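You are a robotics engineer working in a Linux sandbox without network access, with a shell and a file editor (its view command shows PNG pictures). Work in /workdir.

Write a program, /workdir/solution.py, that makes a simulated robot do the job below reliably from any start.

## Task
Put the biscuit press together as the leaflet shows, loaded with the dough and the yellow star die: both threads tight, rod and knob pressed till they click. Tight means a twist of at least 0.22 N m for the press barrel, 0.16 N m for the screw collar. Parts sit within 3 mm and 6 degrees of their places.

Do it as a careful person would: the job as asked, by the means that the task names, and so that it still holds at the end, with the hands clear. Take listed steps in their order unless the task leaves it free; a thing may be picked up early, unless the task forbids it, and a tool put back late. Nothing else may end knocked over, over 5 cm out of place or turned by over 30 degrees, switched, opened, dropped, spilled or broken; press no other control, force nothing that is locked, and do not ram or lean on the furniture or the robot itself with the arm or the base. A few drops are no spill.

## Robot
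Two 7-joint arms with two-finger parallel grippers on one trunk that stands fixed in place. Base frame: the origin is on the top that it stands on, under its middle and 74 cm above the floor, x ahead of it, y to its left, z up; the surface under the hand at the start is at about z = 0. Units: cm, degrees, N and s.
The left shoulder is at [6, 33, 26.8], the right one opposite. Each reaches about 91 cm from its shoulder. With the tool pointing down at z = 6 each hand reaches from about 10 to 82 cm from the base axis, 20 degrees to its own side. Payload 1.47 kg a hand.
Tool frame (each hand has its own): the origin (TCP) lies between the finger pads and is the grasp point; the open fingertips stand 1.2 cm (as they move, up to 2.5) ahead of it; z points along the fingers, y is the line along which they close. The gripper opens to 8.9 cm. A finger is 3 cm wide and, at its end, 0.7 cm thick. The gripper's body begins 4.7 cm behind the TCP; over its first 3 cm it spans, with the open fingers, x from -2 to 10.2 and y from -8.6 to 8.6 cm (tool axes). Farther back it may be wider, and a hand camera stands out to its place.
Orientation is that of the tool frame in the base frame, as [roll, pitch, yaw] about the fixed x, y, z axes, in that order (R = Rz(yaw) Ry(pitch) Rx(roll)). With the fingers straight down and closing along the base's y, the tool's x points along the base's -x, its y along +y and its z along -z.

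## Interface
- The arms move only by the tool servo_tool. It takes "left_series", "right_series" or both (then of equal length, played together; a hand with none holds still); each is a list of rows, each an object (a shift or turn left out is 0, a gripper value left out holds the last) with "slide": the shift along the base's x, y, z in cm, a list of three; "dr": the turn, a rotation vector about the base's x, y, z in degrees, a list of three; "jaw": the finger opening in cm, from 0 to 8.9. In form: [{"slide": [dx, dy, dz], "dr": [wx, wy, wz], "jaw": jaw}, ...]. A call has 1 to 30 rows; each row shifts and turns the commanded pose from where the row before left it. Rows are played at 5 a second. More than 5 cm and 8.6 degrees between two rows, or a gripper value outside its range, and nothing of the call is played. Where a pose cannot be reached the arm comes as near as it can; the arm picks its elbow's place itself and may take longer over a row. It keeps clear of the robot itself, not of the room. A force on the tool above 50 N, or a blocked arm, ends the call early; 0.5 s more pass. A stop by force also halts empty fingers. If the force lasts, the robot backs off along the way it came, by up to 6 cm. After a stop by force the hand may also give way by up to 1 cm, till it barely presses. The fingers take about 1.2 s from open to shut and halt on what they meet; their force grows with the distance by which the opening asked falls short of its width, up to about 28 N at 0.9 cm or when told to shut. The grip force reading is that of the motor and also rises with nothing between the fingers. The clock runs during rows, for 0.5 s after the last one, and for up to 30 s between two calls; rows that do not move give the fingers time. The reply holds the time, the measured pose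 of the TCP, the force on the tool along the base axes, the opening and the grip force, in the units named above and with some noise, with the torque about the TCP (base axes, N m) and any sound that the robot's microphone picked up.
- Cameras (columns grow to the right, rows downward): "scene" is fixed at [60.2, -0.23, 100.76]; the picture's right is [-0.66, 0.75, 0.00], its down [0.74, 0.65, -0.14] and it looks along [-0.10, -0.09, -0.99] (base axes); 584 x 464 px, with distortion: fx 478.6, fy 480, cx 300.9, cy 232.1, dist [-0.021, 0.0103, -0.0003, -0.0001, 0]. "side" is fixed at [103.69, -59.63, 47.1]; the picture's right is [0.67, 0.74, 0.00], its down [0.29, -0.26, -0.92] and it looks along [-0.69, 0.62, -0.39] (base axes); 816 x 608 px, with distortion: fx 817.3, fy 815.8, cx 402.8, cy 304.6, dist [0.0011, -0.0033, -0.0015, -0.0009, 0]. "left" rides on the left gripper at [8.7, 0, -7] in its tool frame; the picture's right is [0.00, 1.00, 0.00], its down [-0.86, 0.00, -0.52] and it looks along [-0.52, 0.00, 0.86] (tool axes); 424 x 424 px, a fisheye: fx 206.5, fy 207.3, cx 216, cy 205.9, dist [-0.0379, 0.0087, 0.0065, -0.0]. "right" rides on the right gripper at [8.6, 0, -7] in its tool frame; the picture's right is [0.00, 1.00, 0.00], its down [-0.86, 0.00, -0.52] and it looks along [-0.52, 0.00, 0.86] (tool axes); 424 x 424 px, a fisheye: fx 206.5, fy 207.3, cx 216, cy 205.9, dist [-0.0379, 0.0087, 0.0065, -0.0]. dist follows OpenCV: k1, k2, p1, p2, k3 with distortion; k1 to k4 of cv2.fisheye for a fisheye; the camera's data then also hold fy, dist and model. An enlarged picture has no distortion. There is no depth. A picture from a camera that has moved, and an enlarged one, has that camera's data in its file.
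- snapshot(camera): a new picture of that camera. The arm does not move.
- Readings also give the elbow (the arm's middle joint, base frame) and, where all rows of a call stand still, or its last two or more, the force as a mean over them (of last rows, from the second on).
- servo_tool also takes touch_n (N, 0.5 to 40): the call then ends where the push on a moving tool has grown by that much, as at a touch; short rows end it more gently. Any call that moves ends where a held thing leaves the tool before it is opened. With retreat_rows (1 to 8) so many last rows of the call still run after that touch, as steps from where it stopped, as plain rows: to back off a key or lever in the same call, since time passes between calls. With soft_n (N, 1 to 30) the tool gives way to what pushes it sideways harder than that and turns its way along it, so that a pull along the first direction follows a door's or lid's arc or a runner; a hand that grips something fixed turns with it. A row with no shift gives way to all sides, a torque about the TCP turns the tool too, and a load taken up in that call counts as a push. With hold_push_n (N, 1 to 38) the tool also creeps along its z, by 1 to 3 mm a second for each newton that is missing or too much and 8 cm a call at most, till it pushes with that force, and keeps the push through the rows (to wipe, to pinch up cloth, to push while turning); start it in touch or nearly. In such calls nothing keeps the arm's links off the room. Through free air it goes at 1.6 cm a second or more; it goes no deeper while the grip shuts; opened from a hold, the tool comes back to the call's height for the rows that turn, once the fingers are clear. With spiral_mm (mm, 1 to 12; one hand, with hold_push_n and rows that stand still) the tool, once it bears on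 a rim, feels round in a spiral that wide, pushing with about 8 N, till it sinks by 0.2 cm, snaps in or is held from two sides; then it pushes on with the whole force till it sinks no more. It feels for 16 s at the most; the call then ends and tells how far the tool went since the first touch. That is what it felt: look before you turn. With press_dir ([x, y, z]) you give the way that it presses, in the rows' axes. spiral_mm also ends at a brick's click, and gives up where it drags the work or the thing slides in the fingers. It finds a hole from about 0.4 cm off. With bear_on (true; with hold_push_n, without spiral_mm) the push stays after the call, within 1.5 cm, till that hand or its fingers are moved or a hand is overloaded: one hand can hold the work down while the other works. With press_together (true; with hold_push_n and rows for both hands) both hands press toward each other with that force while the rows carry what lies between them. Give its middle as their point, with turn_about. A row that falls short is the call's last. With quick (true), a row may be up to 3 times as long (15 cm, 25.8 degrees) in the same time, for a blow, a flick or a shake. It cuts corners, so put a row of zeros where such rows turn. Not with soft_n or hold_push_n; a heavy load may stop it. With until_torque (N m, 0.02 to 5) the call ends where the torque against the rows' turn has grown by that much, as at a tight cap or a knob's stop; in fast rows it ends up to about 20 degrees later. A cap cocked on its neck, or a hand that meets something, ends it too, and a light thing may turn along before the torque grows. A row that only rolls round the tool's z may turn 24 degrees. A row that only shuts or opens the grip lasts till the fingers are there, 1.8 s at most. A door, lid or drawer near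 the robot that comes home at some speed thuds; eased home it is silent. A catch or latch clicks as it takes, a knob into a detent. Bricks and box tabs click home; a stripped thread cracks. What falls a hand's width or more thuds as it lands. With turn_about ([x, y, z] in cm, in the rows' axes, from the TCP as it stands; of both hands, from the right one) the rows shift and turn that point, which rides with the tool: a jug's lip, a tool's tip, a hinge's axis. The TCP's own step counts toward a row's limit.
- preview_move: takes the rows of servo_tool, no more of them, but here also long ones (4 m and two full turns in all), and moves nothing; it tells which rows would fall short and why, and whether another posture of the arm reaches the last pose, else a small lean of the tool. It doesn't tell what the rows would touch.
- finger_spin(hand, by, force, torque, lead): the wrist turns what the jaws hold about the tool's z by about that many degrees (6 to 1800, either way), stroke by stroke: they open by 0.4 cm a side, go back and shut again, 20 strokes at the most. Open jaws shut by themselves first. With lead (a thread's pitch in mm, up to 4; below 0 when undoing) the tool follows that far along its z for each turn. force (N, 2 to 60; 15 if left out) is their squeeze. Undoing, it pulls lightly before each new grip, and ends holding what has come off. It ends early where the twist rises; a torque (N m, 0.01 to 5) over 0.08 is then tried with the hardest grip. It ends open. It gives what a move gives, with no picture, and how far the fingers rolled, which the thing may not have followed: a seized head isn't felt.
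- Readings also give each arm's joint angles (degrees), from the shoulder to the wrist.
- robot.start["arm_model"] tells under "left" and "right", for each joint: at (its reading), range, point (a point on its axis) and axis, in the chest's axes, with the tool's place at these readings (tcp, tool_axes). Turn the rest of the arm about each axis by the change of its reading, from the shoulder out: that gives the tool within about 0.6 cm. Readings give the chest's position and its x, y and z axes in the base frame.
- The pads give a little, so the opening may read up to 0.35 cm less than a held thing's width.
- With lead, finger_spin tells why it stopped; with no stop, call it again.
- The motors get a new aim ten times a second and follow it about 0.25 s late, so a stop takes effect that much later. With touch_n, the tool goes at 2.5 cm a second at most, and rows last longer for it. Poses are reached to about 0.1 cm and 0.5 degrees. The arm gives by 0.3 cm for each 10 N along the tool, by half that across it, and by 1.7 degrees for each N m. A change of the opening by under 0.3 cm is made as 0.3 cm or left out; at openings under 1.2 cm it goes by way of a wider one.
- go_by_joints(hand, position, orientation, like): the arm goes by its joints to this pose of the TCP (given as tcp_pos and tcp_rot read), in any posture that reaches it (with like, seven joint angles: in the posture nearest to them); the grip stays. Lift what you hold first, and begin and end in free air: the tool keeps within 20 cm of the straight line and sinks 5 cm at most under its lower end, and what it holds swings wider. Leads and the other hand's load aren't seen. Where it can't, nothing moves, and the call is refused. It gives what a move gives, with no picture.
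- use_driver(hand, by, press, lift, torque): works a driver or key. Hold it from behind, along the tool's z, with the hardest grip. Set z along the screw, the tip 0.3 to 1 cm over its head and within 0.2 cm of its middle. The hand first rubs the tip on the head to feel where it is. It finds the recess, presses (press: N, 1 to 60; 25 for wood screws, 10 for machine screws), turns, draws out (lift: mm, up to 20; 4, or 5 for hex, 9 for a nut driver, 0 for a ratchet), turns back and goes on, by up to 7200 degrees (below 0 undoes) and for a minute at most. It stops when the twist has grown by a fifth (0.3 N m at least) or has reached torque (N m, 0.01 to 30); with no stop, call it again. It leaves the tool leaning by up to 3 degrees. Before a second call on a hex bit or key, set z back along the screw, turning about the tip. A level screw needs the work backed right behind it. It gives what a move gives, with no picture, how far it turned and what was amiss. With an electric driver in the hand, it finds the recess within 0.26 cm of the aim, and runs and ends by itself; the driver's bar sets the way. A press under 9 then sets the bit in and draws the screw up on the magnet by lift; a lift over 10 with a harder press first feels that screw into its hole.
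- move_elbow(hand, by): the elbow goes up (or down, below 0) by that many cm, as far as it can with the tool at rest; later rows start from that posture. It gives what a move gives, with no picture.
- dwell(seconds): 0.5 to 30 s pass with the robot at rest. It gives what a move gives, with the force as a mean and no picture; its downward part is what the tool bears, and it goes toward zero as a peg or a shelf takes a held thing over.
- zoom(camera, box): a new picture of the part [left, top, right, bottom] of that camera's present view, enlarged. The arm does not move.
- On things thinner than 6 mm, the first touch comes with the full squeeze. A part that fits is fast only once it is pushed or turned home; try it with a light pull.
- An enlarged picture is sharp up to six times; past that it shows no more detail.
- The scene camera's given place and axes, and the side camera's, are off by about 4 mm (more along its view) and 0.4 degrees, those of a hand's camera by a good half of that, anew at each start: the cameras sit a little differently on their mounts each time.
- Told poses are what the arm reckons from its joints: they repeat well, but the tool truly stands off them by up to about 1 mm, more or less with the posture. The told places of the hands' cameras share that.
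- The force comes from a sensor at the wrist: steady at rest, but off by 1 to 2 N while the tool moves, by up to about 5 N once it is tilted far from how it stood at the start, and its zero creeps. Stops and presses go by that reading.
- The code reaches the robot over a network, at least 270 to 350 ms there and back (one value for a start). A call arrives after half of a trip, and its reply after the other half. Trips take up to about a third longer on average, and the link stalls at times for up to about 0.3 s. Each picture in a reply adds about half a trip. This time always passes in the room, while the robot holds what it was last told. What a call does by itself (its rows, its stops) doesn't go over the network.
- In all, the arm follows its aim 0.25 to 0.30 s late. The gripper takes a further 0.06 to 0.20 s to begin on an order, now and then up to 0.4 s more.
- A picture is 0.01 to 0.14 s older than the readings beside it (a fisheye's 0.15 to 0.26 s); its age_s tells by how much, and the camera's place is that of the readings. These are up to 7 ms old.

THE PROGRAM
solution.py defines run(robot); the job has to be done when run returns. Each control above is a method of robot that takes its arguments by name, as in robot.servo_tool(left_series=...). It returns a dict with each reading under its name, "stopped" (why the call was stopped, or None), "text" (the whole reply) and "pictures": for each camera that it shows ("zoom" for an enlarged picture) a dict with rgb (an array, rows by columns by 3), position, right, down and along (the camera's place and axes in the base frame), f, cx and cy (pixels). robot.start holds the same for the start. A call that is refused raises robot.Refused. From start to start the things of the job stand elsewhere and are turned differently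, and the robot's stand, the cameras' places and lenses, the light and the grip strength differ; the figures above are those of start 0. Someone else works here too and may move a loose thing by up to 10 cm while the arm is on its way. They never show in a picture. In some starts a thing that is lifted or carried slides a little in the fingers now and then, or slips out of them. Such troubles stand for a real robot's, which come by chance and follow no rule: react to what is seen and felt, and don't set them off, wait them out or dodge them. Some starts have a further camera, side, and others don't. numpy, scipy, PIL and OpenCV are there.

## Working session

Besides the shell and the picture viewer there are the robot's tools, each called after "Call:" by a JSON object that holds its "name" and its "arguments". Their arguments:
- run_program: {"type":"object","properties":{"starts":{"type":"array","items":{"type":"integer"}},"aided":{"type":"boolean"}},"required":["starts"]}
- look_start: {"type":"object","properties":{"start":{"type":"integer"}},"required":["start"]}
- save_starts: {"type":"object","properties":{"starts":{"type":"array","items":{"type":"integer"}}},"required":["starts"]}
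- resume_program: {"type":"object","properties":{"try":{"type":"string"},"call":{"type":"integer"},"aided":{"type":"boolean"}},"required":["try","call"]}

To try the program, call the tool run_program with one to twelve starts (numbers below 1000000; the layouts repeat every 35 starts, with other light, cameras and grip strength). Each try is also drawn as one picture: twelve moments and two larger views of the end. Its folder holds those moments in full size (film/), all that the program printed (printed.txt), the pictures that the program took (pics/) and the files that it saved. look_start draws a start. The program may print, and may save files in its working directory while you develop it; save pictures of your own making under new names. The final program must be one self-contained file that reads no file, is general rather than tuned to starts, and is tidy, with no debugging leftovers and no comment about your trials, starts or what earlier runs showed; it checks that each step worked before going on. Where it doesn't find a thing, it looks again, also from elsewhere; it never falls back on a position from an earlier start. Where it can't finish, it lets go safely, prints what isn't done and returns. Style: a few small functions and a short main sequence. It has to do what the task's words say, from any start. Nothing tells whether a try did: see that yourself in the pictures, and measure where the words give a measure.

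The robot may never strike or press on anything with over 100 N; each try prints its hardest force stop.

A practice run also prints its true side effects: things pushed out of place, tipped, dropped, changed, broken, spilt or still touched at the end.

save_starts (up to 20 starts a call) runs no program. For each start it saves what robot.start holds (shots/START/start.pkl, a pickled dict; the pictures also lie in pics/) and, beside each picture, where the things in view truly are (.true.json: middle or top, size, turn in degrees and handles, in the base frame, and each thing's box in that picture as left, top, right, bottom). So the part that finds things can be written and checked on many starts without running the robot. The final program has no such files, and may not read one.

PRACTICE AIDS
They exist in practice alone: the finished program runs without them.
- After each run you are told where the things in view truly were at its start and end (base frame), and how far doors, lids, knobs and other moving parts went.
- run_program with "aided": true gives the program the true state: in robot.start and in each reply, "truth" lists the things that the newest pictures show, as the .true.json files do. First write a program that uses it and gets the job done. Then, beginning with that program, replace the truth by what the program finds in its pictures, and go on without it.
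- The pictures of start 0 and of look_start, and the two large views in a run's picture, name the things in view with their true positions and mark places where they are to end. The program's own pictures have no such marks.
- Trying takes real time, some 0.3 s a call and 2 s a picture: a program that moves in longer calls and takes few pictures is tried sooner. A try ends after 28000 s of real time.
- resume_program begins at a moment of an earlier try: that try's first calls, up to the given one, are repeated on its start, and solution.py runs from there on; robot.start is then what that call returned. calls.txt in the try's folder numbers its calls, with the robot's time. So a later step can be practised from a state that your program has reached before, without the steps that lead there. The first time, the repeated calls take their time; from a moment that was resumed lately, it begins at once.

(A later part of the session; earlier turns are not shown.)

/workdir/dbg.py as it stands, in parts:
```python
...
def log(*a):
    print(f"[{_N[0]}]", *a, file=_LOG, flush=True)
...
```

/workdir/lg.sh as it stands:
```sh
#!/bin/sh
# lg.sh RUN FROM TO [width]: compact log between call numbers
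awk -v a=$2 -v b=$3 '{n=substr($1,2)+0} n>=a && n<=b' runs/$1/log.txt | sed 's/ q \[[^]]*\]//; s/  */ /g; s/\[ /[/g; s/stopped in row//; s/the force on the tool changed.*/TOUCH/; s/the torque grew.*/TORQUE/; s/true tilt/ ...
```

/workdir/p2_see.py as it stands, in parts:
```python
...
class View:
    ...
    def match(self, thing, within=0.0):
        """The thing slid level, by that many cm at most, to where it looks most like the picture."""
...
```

View /workdir/v/a.jpg

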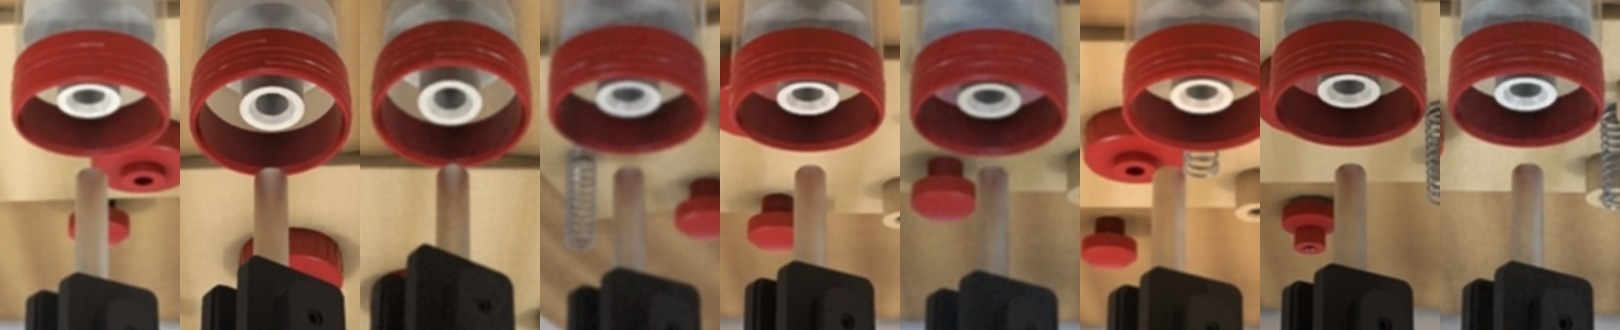

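```bash
cd /workdir && sh lg.sh 021_start17 444 530 80 | grep -v "joints\|jaw\|fit\|rec" | sed 's/Mz.*op/op/; s/ t[0-9]* / /; s/ rows / /' | awk '{printf "%s; ", $0} END {print ""}' | sed 's/\[4[12]\.[0-9]* -1[12]\.[0-9]* /[/g' | cut -c1-3300; echo;  sh lg.sh 021_start6 378 387 80 | sed 's/Mz.*//' ; sh lg.sh 021_start6 572 600 130 | grep -v "jaw 8.9"
```

```text
[446] L 1 [21.59] F [1.2 -0.7 -0.5] op 0.99 28.4 ; [448] > lower ['left', 'rod']; [449] L 4 [19.6 ] F [1. -0.7 -0.6] op 0.99 27.6 ; [450] L 21 [17.3 ] F [0.7 -0.5 -0.5] op 0.99 28.4 ; [451] > press_down ['left']; [452] L 1 [17.06] F [1.2 -0.6 -0.4] op 0.99 28.5 ; [453] L 1 [16.83] F [0.8 -0.4 -0.4] op 0.99 27.9 ; [454] L 1 [16.54] F [0.5 -0.8 -0.8] op 0.99 28.1 ; [455] L 1 [16.27] F [1. -0.6 -0.6] op 0.99 28.2 ; [456] L 1 [16.08] F [0.6 -0.6 0.1] op 0.99 27.8 ; [457] L 1 [15.82] F [0.9 -0.8 0.5] op 0.99 27.7 ; [458] L 1 [15.67] F [0.4 -0.4 2.3] op 0.99 27.7 ; [459] L 1 [15.49] F [-0.6 0.3 2.7] op 0.99 27.9 ; [460] L 1 [15.33] F [0.4 -1.2 3.6] op 0.99 27.9 ; [461] L 1 [15.16] F [0.5 -1.2 5. ] op 0.99 27.4 ; [462] L 1 [15.28] F [0. -0.9 2.8] op 0.99 27.8 ; [464] L 6 [26.35] F [0.9 -0.4 -0.4] op 3.37 0.0 ; [464] > check ['rod']; [468] seen_in_place -> sc 0.57 foot [0.09 -0.01 10.3 ] tilt 0.5 0.2s; [468] > poke ['left', 'rod']; [471] L 27 [22.83] F [1.3 -0.5 -0.4] op 0.0 22.1 ; [471] > press_down ['left']; [472] L 1 [22.63] F [1.2 -0.2 -0.1] op 0.0 23.0 ; [473] L 1 [22.34] F [1.1 -0.3 -0.4] op 0.0 23.0 ; [474] L 1 [22.21] F [1.1 -0.4 2.4] op 0.0 22.8 ; [475] L 1 [21.95] F [1. -0.3 1.8] op 0.0 22.6 ; [476] L 1 [21.77] F [0.8 -0.5 2.8] op 0.0 22.4 ; [477] L 1 [21.61] F [1.1 -0.6 4.3] op 0.0 23.1 ; [478] L 1 [21.46] F [0.8 -0.6 5.7] op 0.0 22.3 ; [479] L 1 [21.31] F [0.8 -0.3 7.5] op 0.0 22.4 ; [480] L 1 [21.24] F [1.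 -0.5 9. ] op 0.0 22.8 ; [481] L 1 [21.17] F [1.2 -0.3 11. ] op 0.0 22.7 ; [482] L 1 [21.12] F [0.9 -0.8 13.6] op 0.0 22.5 ; [483] L 1 [21.04] F [0.8 -0.4 16.2] op 0.0 22.4 ; [484] L 1 [20.92] F [0.8 -0.7 17. ] op 0.0 22.8 ; [485] L 1 [20.75] F [1.1 -0.7 19.2] op 0.0 22.4 ; [486] L 7 [25.45] F [0.7 -0.5 -0.7] op 0.0 22.5 ; [490] seen_in_place -> sc 0.54 foot [0.07 0.21 9.62] tilt 3.0 0.2s; [490] > poke ['right', 'rod']; [493] R 27 [22.81] F [-0.3 -0.2 0.1] op 0.0 20.3 ; [493] > press_down ['right']; [494] R 1 [22.58] F [-0.2 -0.2 0.2] op 0.0 21.4 ; [495] R 1 [22.25] F [-0.3 -0.1 0.1] op 0.0 21.2 ; [496] R 1 [22.06] F [-0.1 -0.2 0.1] op 0.0 21.0 ; [497] R 1 [21.88] F [-0.3 -0.4 0.9] op 0.0 20.6 ; [498] R 1 [21.69] F [-0.3 -0.2 2.4] op 0.0 20.7 ; [499] R 1 [21.47] F [-0.3 -0.2 3.5] op 0.0 20.2 ; [500] R 1 [21.32] F [-0.4 -0.2 5.3] op 0.0 20.4 ; [501] R 1 [21.18] F [-0.5 -0.2 5.9] op 0.0 21.4 ; [502] R 1 [21.05] F [-0.6 -0.3 8.5] op 0.0 20.9 ; [503] R 1 [20.97] F [-0.7 -0.4 10.9] op 0.0 20.3 ; [504] R 1 [20.87] F [-0.8 -0.2 13.5] op 0.0 20.8 ; [505] R 1 [20.82] F [-0.8 -0.2 15.6] op 0.0 21.4 ; [506] R 1 [20.79] F [-0.6 -0.1 18.4] op 0.0 21.5 ; [507] R 7 [25.65] F [-0.3 -0.2 -0.2] op 0.0 21.4; [512] seen_in_place -> sc 0.42 foot [-0.22 0.08 10.32] tilt 1.7 0.2s; [512] > poke ['left', 'rod']; [515] L 27 [22.84] F [0.9 -0.9 -0.2] op 0.0 22.9 ; [515] > press_down ['left']; [516] L 1 [22.61] F [1.1 -0.8 -0.7] op 0.0 22.7 ; [517] L 1 [22.34] F [1. -0.9 -0.4] op 0.0 22.8 ; [518] L 1 [22.1 ] F [0.7 -1. -0.5] op 0.0 22.6 ; [519] L 1 [21.87] F [0.5 -1. -0.3] op 0.0 22.9 ; [520] L 1 [21.53] F [1.1 -0.9 -0.2] op 0.0 22.3 ; [521] L 1 [21.31] F [0.9 -1.3 -0.5] op 0.0 22.8 ; [522] L 1 [21.1 ] F [1. -1.2 -0.4] op 0.0 23.0 ; [523] L 1 [20.8 ] F [0.8 -0.8 -0.2] op 0.0 22.2 ; [524] L 7 [26.83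] F [1.3 -1. -0.6] op 0.0 22.7 ; [524] SETBACK in check the rod i

[378] t734 L 21 rows [44.26 1. 16.67] F [0.4 -0.3 -0.2] 
[379] fit press sc 0.89 foot [44.17 1.07 -0.03] tilt 0.8 err [0.07 -0. -0.04] tt
[379] > press_down ['left']
[380] t736 L 1 rows [44.27 0.98 16.66] F [0.3 0. 2.8] 
[381] t737 L 1 rows [44.27 0.97 16.45] F [0.2 0.3 3.3] 
[382] t738 L 1 rows [44.27 0.97 16.23] F [0.4 0. 4.5] 
[383] t739 L 1 rows [44.3 0.98 16.02] F [-0.5 -0.6 3.6] 
[384] t740 L 1 rows [44.27 1. 15.86] F [0.9 -0.1 5.1] 
[385] t741 L 1 rows [44.27 0.99 15.73] F [0.9 0.1 6.3] 
[386] t742 L 1 rows [44.42 0.84 16.26] F [-3.8 2.4 18.6] 
[387] t743 L 1 rows [44.24 1.02 16.4 ] F [1.1 -1.4 3.2] 
[573] rec press sc 0.84 foot [43.84 1.24 0. ] tilt 0.0 err [-0.16 0.14 0. ] tt 0 ['573_scene']
[574] rec knob sc 0.89 foot [47.31 36.17 0.17] tilt 0.0 err [0.31 -0.03 0.17] tt 180 ['574_scene']
[574] > pick_up ['knob']
[575] t1158 L jaw 6.6 [34.99 38.01 31.98] F [0.4 -0.6 -0.3] Mz -0.02 op 6.65 0.1 
[576] t1160 L joints [47.26 36.16 24.77] F [0.6 -0.4 -0.4] Mz -0.02 op 6.65 0.0 
[577] t1161 L joints [47.25 36.15 18.55] F [0.7 -0.6 -0.2] Mz -0.01 op 6.65 0.0 
[578] rec knob sc 0.89 foot [47.01 36.23 -1.08] tilt 0.0 err [0.01 0.03 -1.08] tt 180 ['578_left']
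[579] t1163 L joints [47.46 36.27 9.6 ] F [1. -0.4 0.3] Mz -0.01 op 6.65 0.0 
[580] rec knob sc 0.93 foot [46.89 36.2 2.81] tilt 180.0 err [-0.11 0. -0.39] tt 180 ['578_left', '580_left']
[581] t1166 L joints [47.03 36.24 8.41] F [0.8 -0.8 -0.6] Mz 0.0 op 6.65 0.1 
[582] t1169 L 15 rows [47.06 36.18 2.63] F [0.9 -0.2 -0.1] Mz 0.0 op 6.65 0.0 
[583] t1172 L jaw 0.0 [47.06 36.17 2.63] F [0.8 -0.1 -0.1] Mz -0.01 op 0.0 22.9 
[583] SETBACK in pick_up the fingers missed the knob
[583] > recover []
[585] t1176 L jaw 2.0 [47.06 36.16 2.63] F [0.8 -0.1 0. ] Mz 0.0 op 2.01 0.1 
[587] t1182 L 11 rows [47.09 36.24 12.7 ] F [0.7 -0.3 0. ] Mz -0.01 op 2.01 0.0 
[587] > do_step ['knob']
[587] > survey ['press', 'knob']
[588] t1184 L joints [47.13 36.18 25.33] F [0.7 -0.4 -0.4] Mz 0.0 op 2.01 0.1 
[589] t1185 L joints [35.01 38.04 31.97] F [1.2 -0.5 0. ] Mz -0.01 op 2.01 0.1 
[591] rec press sc 0.83 foot [43.84 1.23 -0.01] tilt 0.0 err [-0.16 0.13 -0.01] tt 0 ['591_scene']
[592] rec knob sc 0.03 foot [47.74 32.74 0.47] tilt 0.0 err [-6.56 -3.36 0.47] tt 180 ['592_scene']
[593] rec knob sc 0.88 foot [54.47 36.01 0.17] tilt 0.0 err [0.17 -0.09 0.17] tt 180 ['593_scene']
[593] > pick_up ['knob']
[594] t1190 L jaw 6.6 [35. 38.03 31.97] F [0.8 -0.8 0. ] Mz -0.02 op 6.56 0.0 
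[595] t1192 L joints [54.46 36.06 24.81] F [0.6 -0.4 0.2] Mz -0.01 op 6.56 0.0 
[596] t1194 L joints [54.46 36.05 18.55] F [0.6 -0.1 -0.1] Mz -0.03 op 6.56 0.0 
[597] rec knob sc 0.92 foot [54.2 36.07 2.91] tilt 180.0 err [-0.1 -0.03 -0.29] tt 180 ['597_left']
[598] t1196 L joints [54.26 36.07 9.39] F [1.1 -0.5 0.1] Mz 0.0 op 6.56 0.1 
[599] rec knob sc 0.92 foot [54.17 36.08 2.84] tilt 180.0 err [-0.13 -0.02 -0.36] tt 180 ['597_left', '599_left']
[600] t1198 L joints [54.33 36.07 8.4 ] F [0.6 -0.8 -0.3] Mz -0.01 op 6.56 0.0 
```

```bash
cd /workdir && python3 - <<'E'
import re,glob
def rows(d):
    for l in open(d+'/log.txt'):
        m=re.match(r'\[(\d+)\] t\d+ . .*?\[([^]]*)\] F \[([^]]*)\]',l)
        if m: yield int(m[1]),float(m[2].split()[2]),float(m[3].split()[2]),'HEARD snap' in l
print([(n,z,f) for n,z,f,s in rows('runs/021_start17') if n>370 and f>19])
for d in sorted(glob.glob('runs/01[5-8]*')+glob.glob('runs/021*')):
    try: R=list(rows(d))
    except FileNotFoundError: continue
    for i,r in enumerate(R):
        if r[3]: print(d[5:],[(z,f) for n,z,f,s in R[i-3:i+2]])
E
grep -i "dough\|broken" runs/021_start17/printed.txt | head -3; sh lg.sh 021_start17 409 448 150 | grep -v "joints\|jaw 8.9"
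```

```text
[(485, 20.75, 19.2)]
015_start5 [(16.05, 4.6), (15.95, 5.1), (15.83, 6.4), (16.21, 14.8), (16.63, 13.5)]
015_start5 [(25.31, 20.8), (25.3, 23.4), (25.26, 26.1), (25.18, 28.7), (26.08, -0.1)]
017_start3 [(16.35, 4.2), (16.15, 4.9), (15.99, 5.6), (16.41, 15.5), (16.68, 5.3)]
017_start3 [(23.44, 19.2), (23.42, 22.2), (23.42, 24.6), (23.32, 26.4), (23.35, 6.9)]
018_start0 [(16.06, 4.9), (15.86, 6.0), (15.73, 6.7), (16.23, 18.0), (16.53, 5.2)]
018_start0 [(23.37, 15.5), (23.37, 17.8), (23.35, 21.1), (23.25, 22.6), (23.26, 5.2)]
018_start2 [(15.57, 7.1), (15.45, 8.6), (15.35, 11.1), (15.72, 20.3), (16.04, 5.8)]
018_start2 [(23.43, 22.7), (23.42, 25.3), (23.4, 29.0), (23.3, 30.2), (23.37, 6.1)]
018_start4 [(16.36, 3.7), (16.13, 3.6), (15.93, 4.4), (16.28, 12.6), (16.49, 4.4)]
021_start12 [(15.9, 6.9), (15.73, 8.9), (15.65, 10.7), (15.98, 19.9), (16.24, 3.9)]
021_start12 [(23.43, 16.6), (23.43, 19.3), (23.41, 23.1), (23.32, 24.7), (23.4, 5.1)]
021_start6 [(16.02, 3.6), (15.86, 5.1), (15.73, 6.3), (16.26, 18.6), (16.4, 3.2)]
021_start6 [(23.6, 23.6), (23.59, 26.0), (23.57, 28.8), (23.45, 31.6), (23.52, 6.4)]
021_start9 [(15.96, 4.0), (15.78, 5.0), (15.63, 6.2), (15.71, 11.6), (16.35, 9.3)]
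021_start9 [(23.46, 15.3), (23.46, 17.4), (23.44, 21.0), (23.36, 22.6), (23.38, 5.5)]
[411] > do_step ['rod']
[411] > survey ['press', 'rod']
[414] rec press sc 0.85 foot [41.67 -11.44 -0.02] tilt 0.0 err [0.17 0.16 -0.02] tt 0 ['414_scene']
[415] rec rod sc 0.60 foot [19.19 -48.08 1.59] tilt 95.4 err [-37.54 -27.68 0.6 ] tt 90 ['415_scene']
[416] rec rod sc 0.55 foot [17.73 -39.33 -0.39] tilt 74.3 err [-37.57 -29.1 0.54] tt 90 ['416_scene']
[417] rec rod sc 0.63 foot [51.45 -13.17 0.51] tilt 90.4 err [0.18 0.22 -0.03] tt 90 ['417_scene']
[417] > pick_up ['rod']
[418] t846 R jaw 3.6 [35.02 -37.99 32.03] F [-0.4 -0.1 -0.1] Mz 0.02 op 3.6 0.1 
[420] rec rod sc 0.71 foot [51.69 -12.99 0.36] tilt 94.9 err [0.41 0.43 -0.59] tt 90 ['420_right']
[422] rec rod sc 0.67 foot [51.64 -13. 0.21] tilt 92.2 err [0.36 0.36 -0.49] tt 90 ['420_right', '422_right']
[424] t856 R 10 rows [53.35 -13.58 2.75] F [-0.2 0. 0. ] Mz 0.03 op 3.6 0.0 
[425] t858 R jaw 0.0 [53.34 -13.58 2.71] F [-0.3 -0.1 0. ] Mz 0.02 op 0.95 28.4 
[426] t861 R 10 rows [53.28 -13.57 11.71] F [-0.4 -0.2 -0.5] Mz 0.02 op 0.95 27.9 
[426] > hand_over ['right', 'rod']
[430] t870 L jaw 3.6 [34.99 34.53 32.02] F [1.1 -0.4 -0.3] Mz 0.0 op 3.6 0.0 
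[432] fit rod sc 0.60 foot [48.12 -3.87 20.28] tilt 44.4 err [0.07 0.1 0.53] tt 137 ['432_left']
[432] fit rod sc 0.70 foot [49.03 -3.01 20.26] tilt 46.1 err [1.01 1.07 0.41] tt 137 ['432_left']
[433] t875 L 4 rows [47.96 7.67 32.08] F [2. 0.1 -0.5] Mz -0.21 op 3.6 0.1 
[434] fit rod sc 0.61 foot [48.12 -4.02 20.2 ] tilt 44.4 err [0.07 -0.05 0.45] tt 137 ['432_left', '434_left']
[434] fit rod sc 0.70 foot [49.1 -2.97 20.72] tilt 45.9 err [1.04 1.1 0.88] tt 137 ['432_left', '434_left']
[435] t876 L 1 rows [48. 6.77 31.18] F [1.7 0.4 -0.6] Mz -0.18 op 3.6 0.1 
[436] t882 L 23 rows [48.06 0.32 24.74] F [1.8 -0.1 -0.6] Mz -0.19 op 3.6 0.1 
[437] t884 L jaw 0.0 [48.05 0.34 24.75] F [0.5 0. -0.5] Mz -0.2 op 0.99 27.3 
[438] t886 R jaw 3.4 [47.97 -4.08 22.64] F [-0.8 -0.5 0.1] Mz -0.06 op 3.37 0.1 
[439] t888 R 5 rows [47.98 -10.44 29.06] F [-0.6 -0.4 -0.1] Mz -0.04 op 3.37 0.0 
[440] > put_in ['left', 'rod']
[440] > line_up ['left', 'rod']
[445] fit press sc 0.81 foot [41.9 -11.93 -0.03] tilt 0.4 err [0.4 -0.32 -0.03] tt 0 ['444_left', '445_right']
[445] fit rod sc 0.53 foot [41.5 -11.26 14.14] tilt 2.0 err [-0.54 0.46 -0.22] tt 178 ['444_left', '445_right']
[445] fit rod sc 0.68 foot [42.41 -11.88 13.94] tilt 1.5 err [0.4 -0.19 -0.42] tt 178 ['444_left', '445_right']
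[446] t901 L 1 rows [41.09 -11.43 21.59] F [1.2 -0.7 -0.5] Mz 0.0 op 0.99 28.4 
[448] fit press sc 0.82 foot [41.9 -11.95 0. ] tilt 0.4 err [0.39 -0.34 0. ] tt 0 ['447_left', '448_right']
[448] fit rod sc 0.58 foot [41.79 -11.87 14.44] tilt 1.5 err [0.53 -0.26 -0.51] tt 178 ['447_left', '448_right']
[448] fit rod sc 0.49 foot [41.8 -10.89 13.62] tilt 2.1 err [0.5 0.54 -1.34] tt 178 ['447_left', '448_right']
[448] > lower ['left', 'rod']
```

```bash
cd /workdir && wc -l p*.py dbg.py && cat p1_geo.py
```

```text
  215 p1_geo.py
  272 p2_see.py
  303 p3_arm.py
  682 p4_job.py
   66 plan.py
   99 dbg.py
 1637 total
"""Assembles the biscuit press. Units are cm, degrees and N; poses are 4 x 4 matrices."""
from collections import namedtuple
from functools import cache
from itertools import pairwise, product

import cv2
import numpy as np
from scipy.spatial.distance import cdist
from scipy.spatial.transform import Rotation

X, Y, Z = np.eye(3)


class Setback(Exception):
    """A step went wrong in a way that a fresh look and another attempt may mend."""


# ---------------------------------------------------------------- geometry

def unit(v):
    return np.asarray(v, float) / np.linalg.norm(v)


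def heading(azimuth, tilt=90):
    a, t = np.radians([azimuth, tilt])
    return np.array([np.cos(a) * np.sin(t), np.sin(a) * np.sin(t), np.cos(t)])


def angle(a, b):
    return np.degrees(np.arccos(np.clip(unit(a) @ unit(b), -1, 1)))


def frame(origin, z=Z, x=(1, 1e-3, 2e-3)):
    y = unit(np.cross(z, x))
    return np.vstack([np.c_[np.cross(y, unit(z)), y, unit(z), origin], [0, 0, 0, 1]])


def shift(v):
    return frame(v, Z, X)


def turn(degrees, about=(0, 0, 0)):
    """Turn by a rotation vector about a point."""
    pose = np.eye(4)
    pose[:3, :3] = Rotation.from_rotvec(degrees, degrees=True).as_matrix()
    pose[:3, 3] = about - pose[:3, :3] @ about
    return pose


def swing(a, b, about):
    """The shortest turn about a point that takes one direction to another."""
    return turn(unit(np.cross(a, b) + 1e-9) * angle(a, b), about)


def turn_between(a, b):
    return Rotation.from_matrix(b[:3, :3] @ a[:3, :3].T).as_rotvec(degrees=True)


def to_world(pose, points):
    return np.asarray(points, float) @ pose[:3, :3].T + pose[:3, 3]


def to_local(pose, points):
    return (points - pose[:3, 3]) @ pose[:3, :3]


class Round:
    """A solid of revolution about z, made of coloured stretches from one (r, z) to the next."""

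    def __init__(self, stretches, colours):
        self.stretches, self.colours = np.array(stretches, float), np.array(colours)
        self.corners = np.unique(self.stretches.reshape(-1, 2), axis=0)
        self.radius, self.height = self.corners.max(0)
        self.middle = Z * self.height / 2
        self.reach = np.hypot(self.radius, self.height / 2)
        self.colour = "red" if "red" in colours else colours[-1]
        self.mark = Z * self.stretches[self.colours == self.colour, :, 1].mean()

    def cast(self, eye, rays):
        """How many ray lengths away each ray meets the surface, and the colour there."""
        start = self.stretches[:, 0]
        dr, dz = (self.stretches[:, 1] - start).T
        dz = np.where(abs(dz) < 1e-3, 1e-3, dz)
        r0, r1 = start[:, 0] + dr / dz * (eye[2] - start[:, 1]), dr / dz * rays[:, 2:]
        a = (rays[:, :2] ** 2).sum(1)[:, None] - r1 ** 2 + 1e-12
        b = (rays[:, :2] @ eye[:2])[:, None] - r0 * r1
        square = b * b - a * (eye[:2] @ eye[:2] - r0 ** 2)
        t = (-b + np.sqrt(abs(square)) * [[[-1]], [[1]]]) / a
        along = (eye[2] + t * rays[:, 2:] - start[:, 1]) / dz
        t = np.where((square > 0) & (t > 0) & (abs(along - .5) <= .5), t, np.inf).min(0)
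        return t.min(1), self.colours[t.argmin(1)]

    def edges(self, eye, step):
        """Points and tangents along the rims and the two side contours."""
        points, tangents = [], []
        for r, z in self.corners[self.corners[:, 0] > 0]:
            a = np.linspace(0, 2 * np.pi, max(10, int(6.3 * r / step)), endpoint=False)
            points.append(np.c_[r * np.cos(a), r * np.sin(a), 0 * a + z])
            tangents.append(np.c_[-np.sin(a), np.cos(a), 0 * a])
        for (r0, z0), (r1, z1) in self.stretches:
            if z1 - z0 < step:
                continue
            graze = (r0 + (r1 - r0) / (z1 - z0) * (eye[2] - z0)) / (np.hypot(*eye[:2]) + 1e-6)
            for side in (-1, 1) if abs(graze) < 1 else ():
                out = heading(np.degrees(np.arctan2(eye[1], eye[0]) + side * np.arccos(graze)))
                line = out * (r1 - r0) + Z * (z1 - z0)
                part = np.arange(step / 2, z1 - z0, step)[:, None] / (z1 - z0)
                points.append(out * r0 + Z * z0 + part * line)
                tangents.append(np.tile(unit(line), (len(part), 1)))
        return np.vstack(points), np.vstack(tangents)

    def distance(self, points):
        """Distance to the outer surface, below 0 inside."""
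        r, z = np.hypot(points[:, :1], points[:, 1:2]), points[:, 2:]
        walls = self.stretches[self.stretches[:, 1, 1] > self.stretches[:, 0, 1]]
        gaps = np.array([r - walls[:, :, 0].mean(1), np.maximum(walls[:, 0, 1] - z, z - walls[:, 1, 1])])
        return (np.linalg.norm(gaps.clip(0), axis=0) + gaps.max(0).clip(None, 0)).min(1)


def lathe(outline, colours):
    return Round(list(zip(outline, outline[1:])), np.resize(colours.split(), len(outline) - 1))


def stack(heights):
    """The named parts on one axis, each at its height."""
    return Round(np.vstack([SHAPES[name].stretches + [0, z] for name, z in heights.items()]),
                 np.concatenate([SHAPES[name].colours for name in heights]))


class Box:
    """A box between two corners."""

    def __init__(self, low, high, colour="board"):
        self.low, self.high = np.sort([low, high], axis=0).astype(float)
        self.colour, self.colours = colour, np.array([colour])
        self.middle = self.mark = (self.low + self.high) / 2
        self.reach = np.linalg.norm(self.high - self.middle)

    def cast(self, eye, rays):
        t = (np.array([self.low, self.high])[:, None] - eye) / (rays + 1e-9)
        near, far = t.min(0).max(1), t.max(0).min(1)
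        return np.where((near < far) & (near > 0), near, np.inf), self.colours.repeat(len(rays))

    def edges(self, eye=None, step=1.0):
        points, tangents = [], []
        for k in range(3):
            lines = [np.linspace(a, b, 2 + (i == k) * int((b - a) / step))
                     for i, (a, b) in enumerate(zip(self.low, self.high))]
            points += product(*lines)
            tangents += [np.eye(3)[k]] * 4 * len(lines[k])
        return np.array(points), np.array(tangents)

    def distance(self, points):
        gaps = np.maximum(self.low - points, points - self.high)
        return np.linalg.norm(gaps.clip(0), axis=1) + gaps.max(1).clip(None, 0)


class Balls:
    """Balls about points."""

    def __init__(self, centres, radii):
        self.centres, self.radii, self.middle = centres, radii, centres.mean(0)
        self.reach = (np.linalg.norm(centres - self.middle, axis=1) + radii).max()

    def distance(self, points):
        return (cdist(points, self.centres) - self.radii).min(1)


class Thing:
    """A shape at a pose."""

    def __init__(self, shape, pose, score=0.0):
        self.shape, self.pose, self.score = shape, pose, score
        self.foot, self.axis = pose[:3, 3], pose[:3, 2]
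        self.middle = to_world(pose, shape.middle)

    def moved(self, motion):
        return Thing(self.shape, motion @ self.pose, self.score)

    def cast(self, eye, rays):
        return self.shape.cast(to_local(self.pose, eye), rays @ self.pose[:3, :3])

    def distance(self, points):
        return self.shape.distance(to_local(self.pose, points))


# ---------------------------------------------------------------- what there is

DIE = [(0, 0), (2.4, 0), (2.5, .1), (2.5, .6), (2.4, .7), (0, .7)]
SHAPES = {
    "leaflet": Box((-30.5, -21, -.3), (0, 21, 0), "white"),
    "board": Box((-12.5, -9.5, 0), (12.5, 9.5, 1)),
    "peg": lathe([(0, 0), (.45, 0), (.45, 2), (0, 2)], "board"),
    "socket": lathe([(0, 0), (1.4, 0), (1.4, 2.4), (.69, 2.4), (.69, 0)], "board"),
    "die": lathe(DIE, "yellow"),
    "blue die": lathe(DIE, "blue"),
    "pink die": lathe(DIE, "pink"),
    "barrel": lathe([(2.2, 0), (2.5, 0), (2.5, 1.8), (2.5, 8.7), (2.5, 10.5), (2.2, 10.5), (2.2, 8.7),
                     (2.2, 1.8), (2.2, 0)], "white white glass red red red glass white"),
    "ring": lathe([(2, 0), (3.6, 0), (3.6, .25), (2.9, 1.4), (2.9, 3.4), (2.7, 3.4), (2.55, 3.25),
                   (2.55, 1.4), (2, 1.4), (2, 0)], "red"),
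    "collar": lathe([(2.55, 0), (2.9, 0), (2.9, 1.8), (1.2, 1.8), (1.2, 2.5), (.56, 2.5), (.56, 1.4),
                     (2.55, 1.4), (2.55, 0)], "red"),
    "knob": lathe([(.4, 0), (1.05, 0), (1.05, 1.6), (2, 1.6), (2, 2.6), (1.2, 3.1), (0, 3.2), (0, 1.3),
                   (.4, 1.3), (.4, 0)], "red"),
    "piston": lathe([(0, 0), (2.02, 0), (2.15, .13), (2.15, 1.2), (1, 1.2), (1, 3.6), (.72, 3.6),
                     (.52, 3.4), (.52, 2), (0, 2)], "white"),
    "dough": lathe([(0, 0), (1.85, 0), (2.05, .2), (2.05, 6), (1.85, 6.2), (0, 6.2)], "dough"),
    "spring": lathe([(0, 0), (.95, 0), (.95, 5.6), (0, 5.6)], "coil"),
    "rod": lathe([(0, 0), (.5, 0), (.5, 9.2), (.35, 9.2), (.35, 10.5), (0, 10.5)], "any any metal any metal"),
}
STANDING_ROD = stack({"socket": 0, "rod": 0})
# The tilts in which a part can come to rest, the likeliest first; all others only stand upright.
RESTS = {"barrel": (90, 0, 180), "collar": (0, 18, 180, 90), "knob": (0, 180, 60, 90), "piston": (0, 22, 110, 180),
         "dough": (0, 90), "spring": (0, 90), "rod": (0, 90), "die": (0, 15)}
DESIGN2: no hand-eye calibration; differential fit own cam (lateral only) + other hand resting as observer. files p1_geo.py p2_see.py p3_arm.py p4_job.py concatenated by mk.sh
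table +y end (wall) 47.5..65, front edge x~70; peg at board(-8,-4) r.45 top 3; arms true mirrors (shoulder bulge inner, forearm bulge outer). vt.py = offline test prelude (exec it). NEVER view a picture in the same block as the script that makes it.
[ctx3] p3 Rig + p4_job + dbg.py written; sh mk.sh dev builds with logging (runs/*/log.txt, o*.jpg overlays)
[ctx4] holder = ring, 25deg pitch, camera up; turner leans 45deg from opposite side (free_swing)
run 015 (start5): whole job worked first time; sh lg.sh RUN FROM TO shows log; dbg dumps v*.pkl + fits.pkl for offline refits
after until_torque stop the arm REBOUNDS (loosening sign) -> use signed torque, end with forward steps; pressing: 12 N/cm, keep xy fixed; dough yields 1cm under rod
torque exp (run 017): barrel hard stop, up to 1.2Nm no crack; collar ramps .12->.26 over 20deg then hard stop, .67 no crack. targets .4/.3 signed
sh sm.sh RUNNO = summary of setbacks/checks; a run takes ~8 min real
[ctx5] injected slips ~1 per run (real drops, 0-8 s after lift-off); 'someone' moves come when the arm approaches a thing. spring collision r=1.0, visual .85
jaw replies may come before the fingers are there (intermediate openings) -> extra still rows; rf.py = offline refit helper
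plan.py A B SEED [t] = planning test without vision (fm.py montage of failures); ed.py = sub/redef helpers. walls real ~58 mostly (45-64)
```

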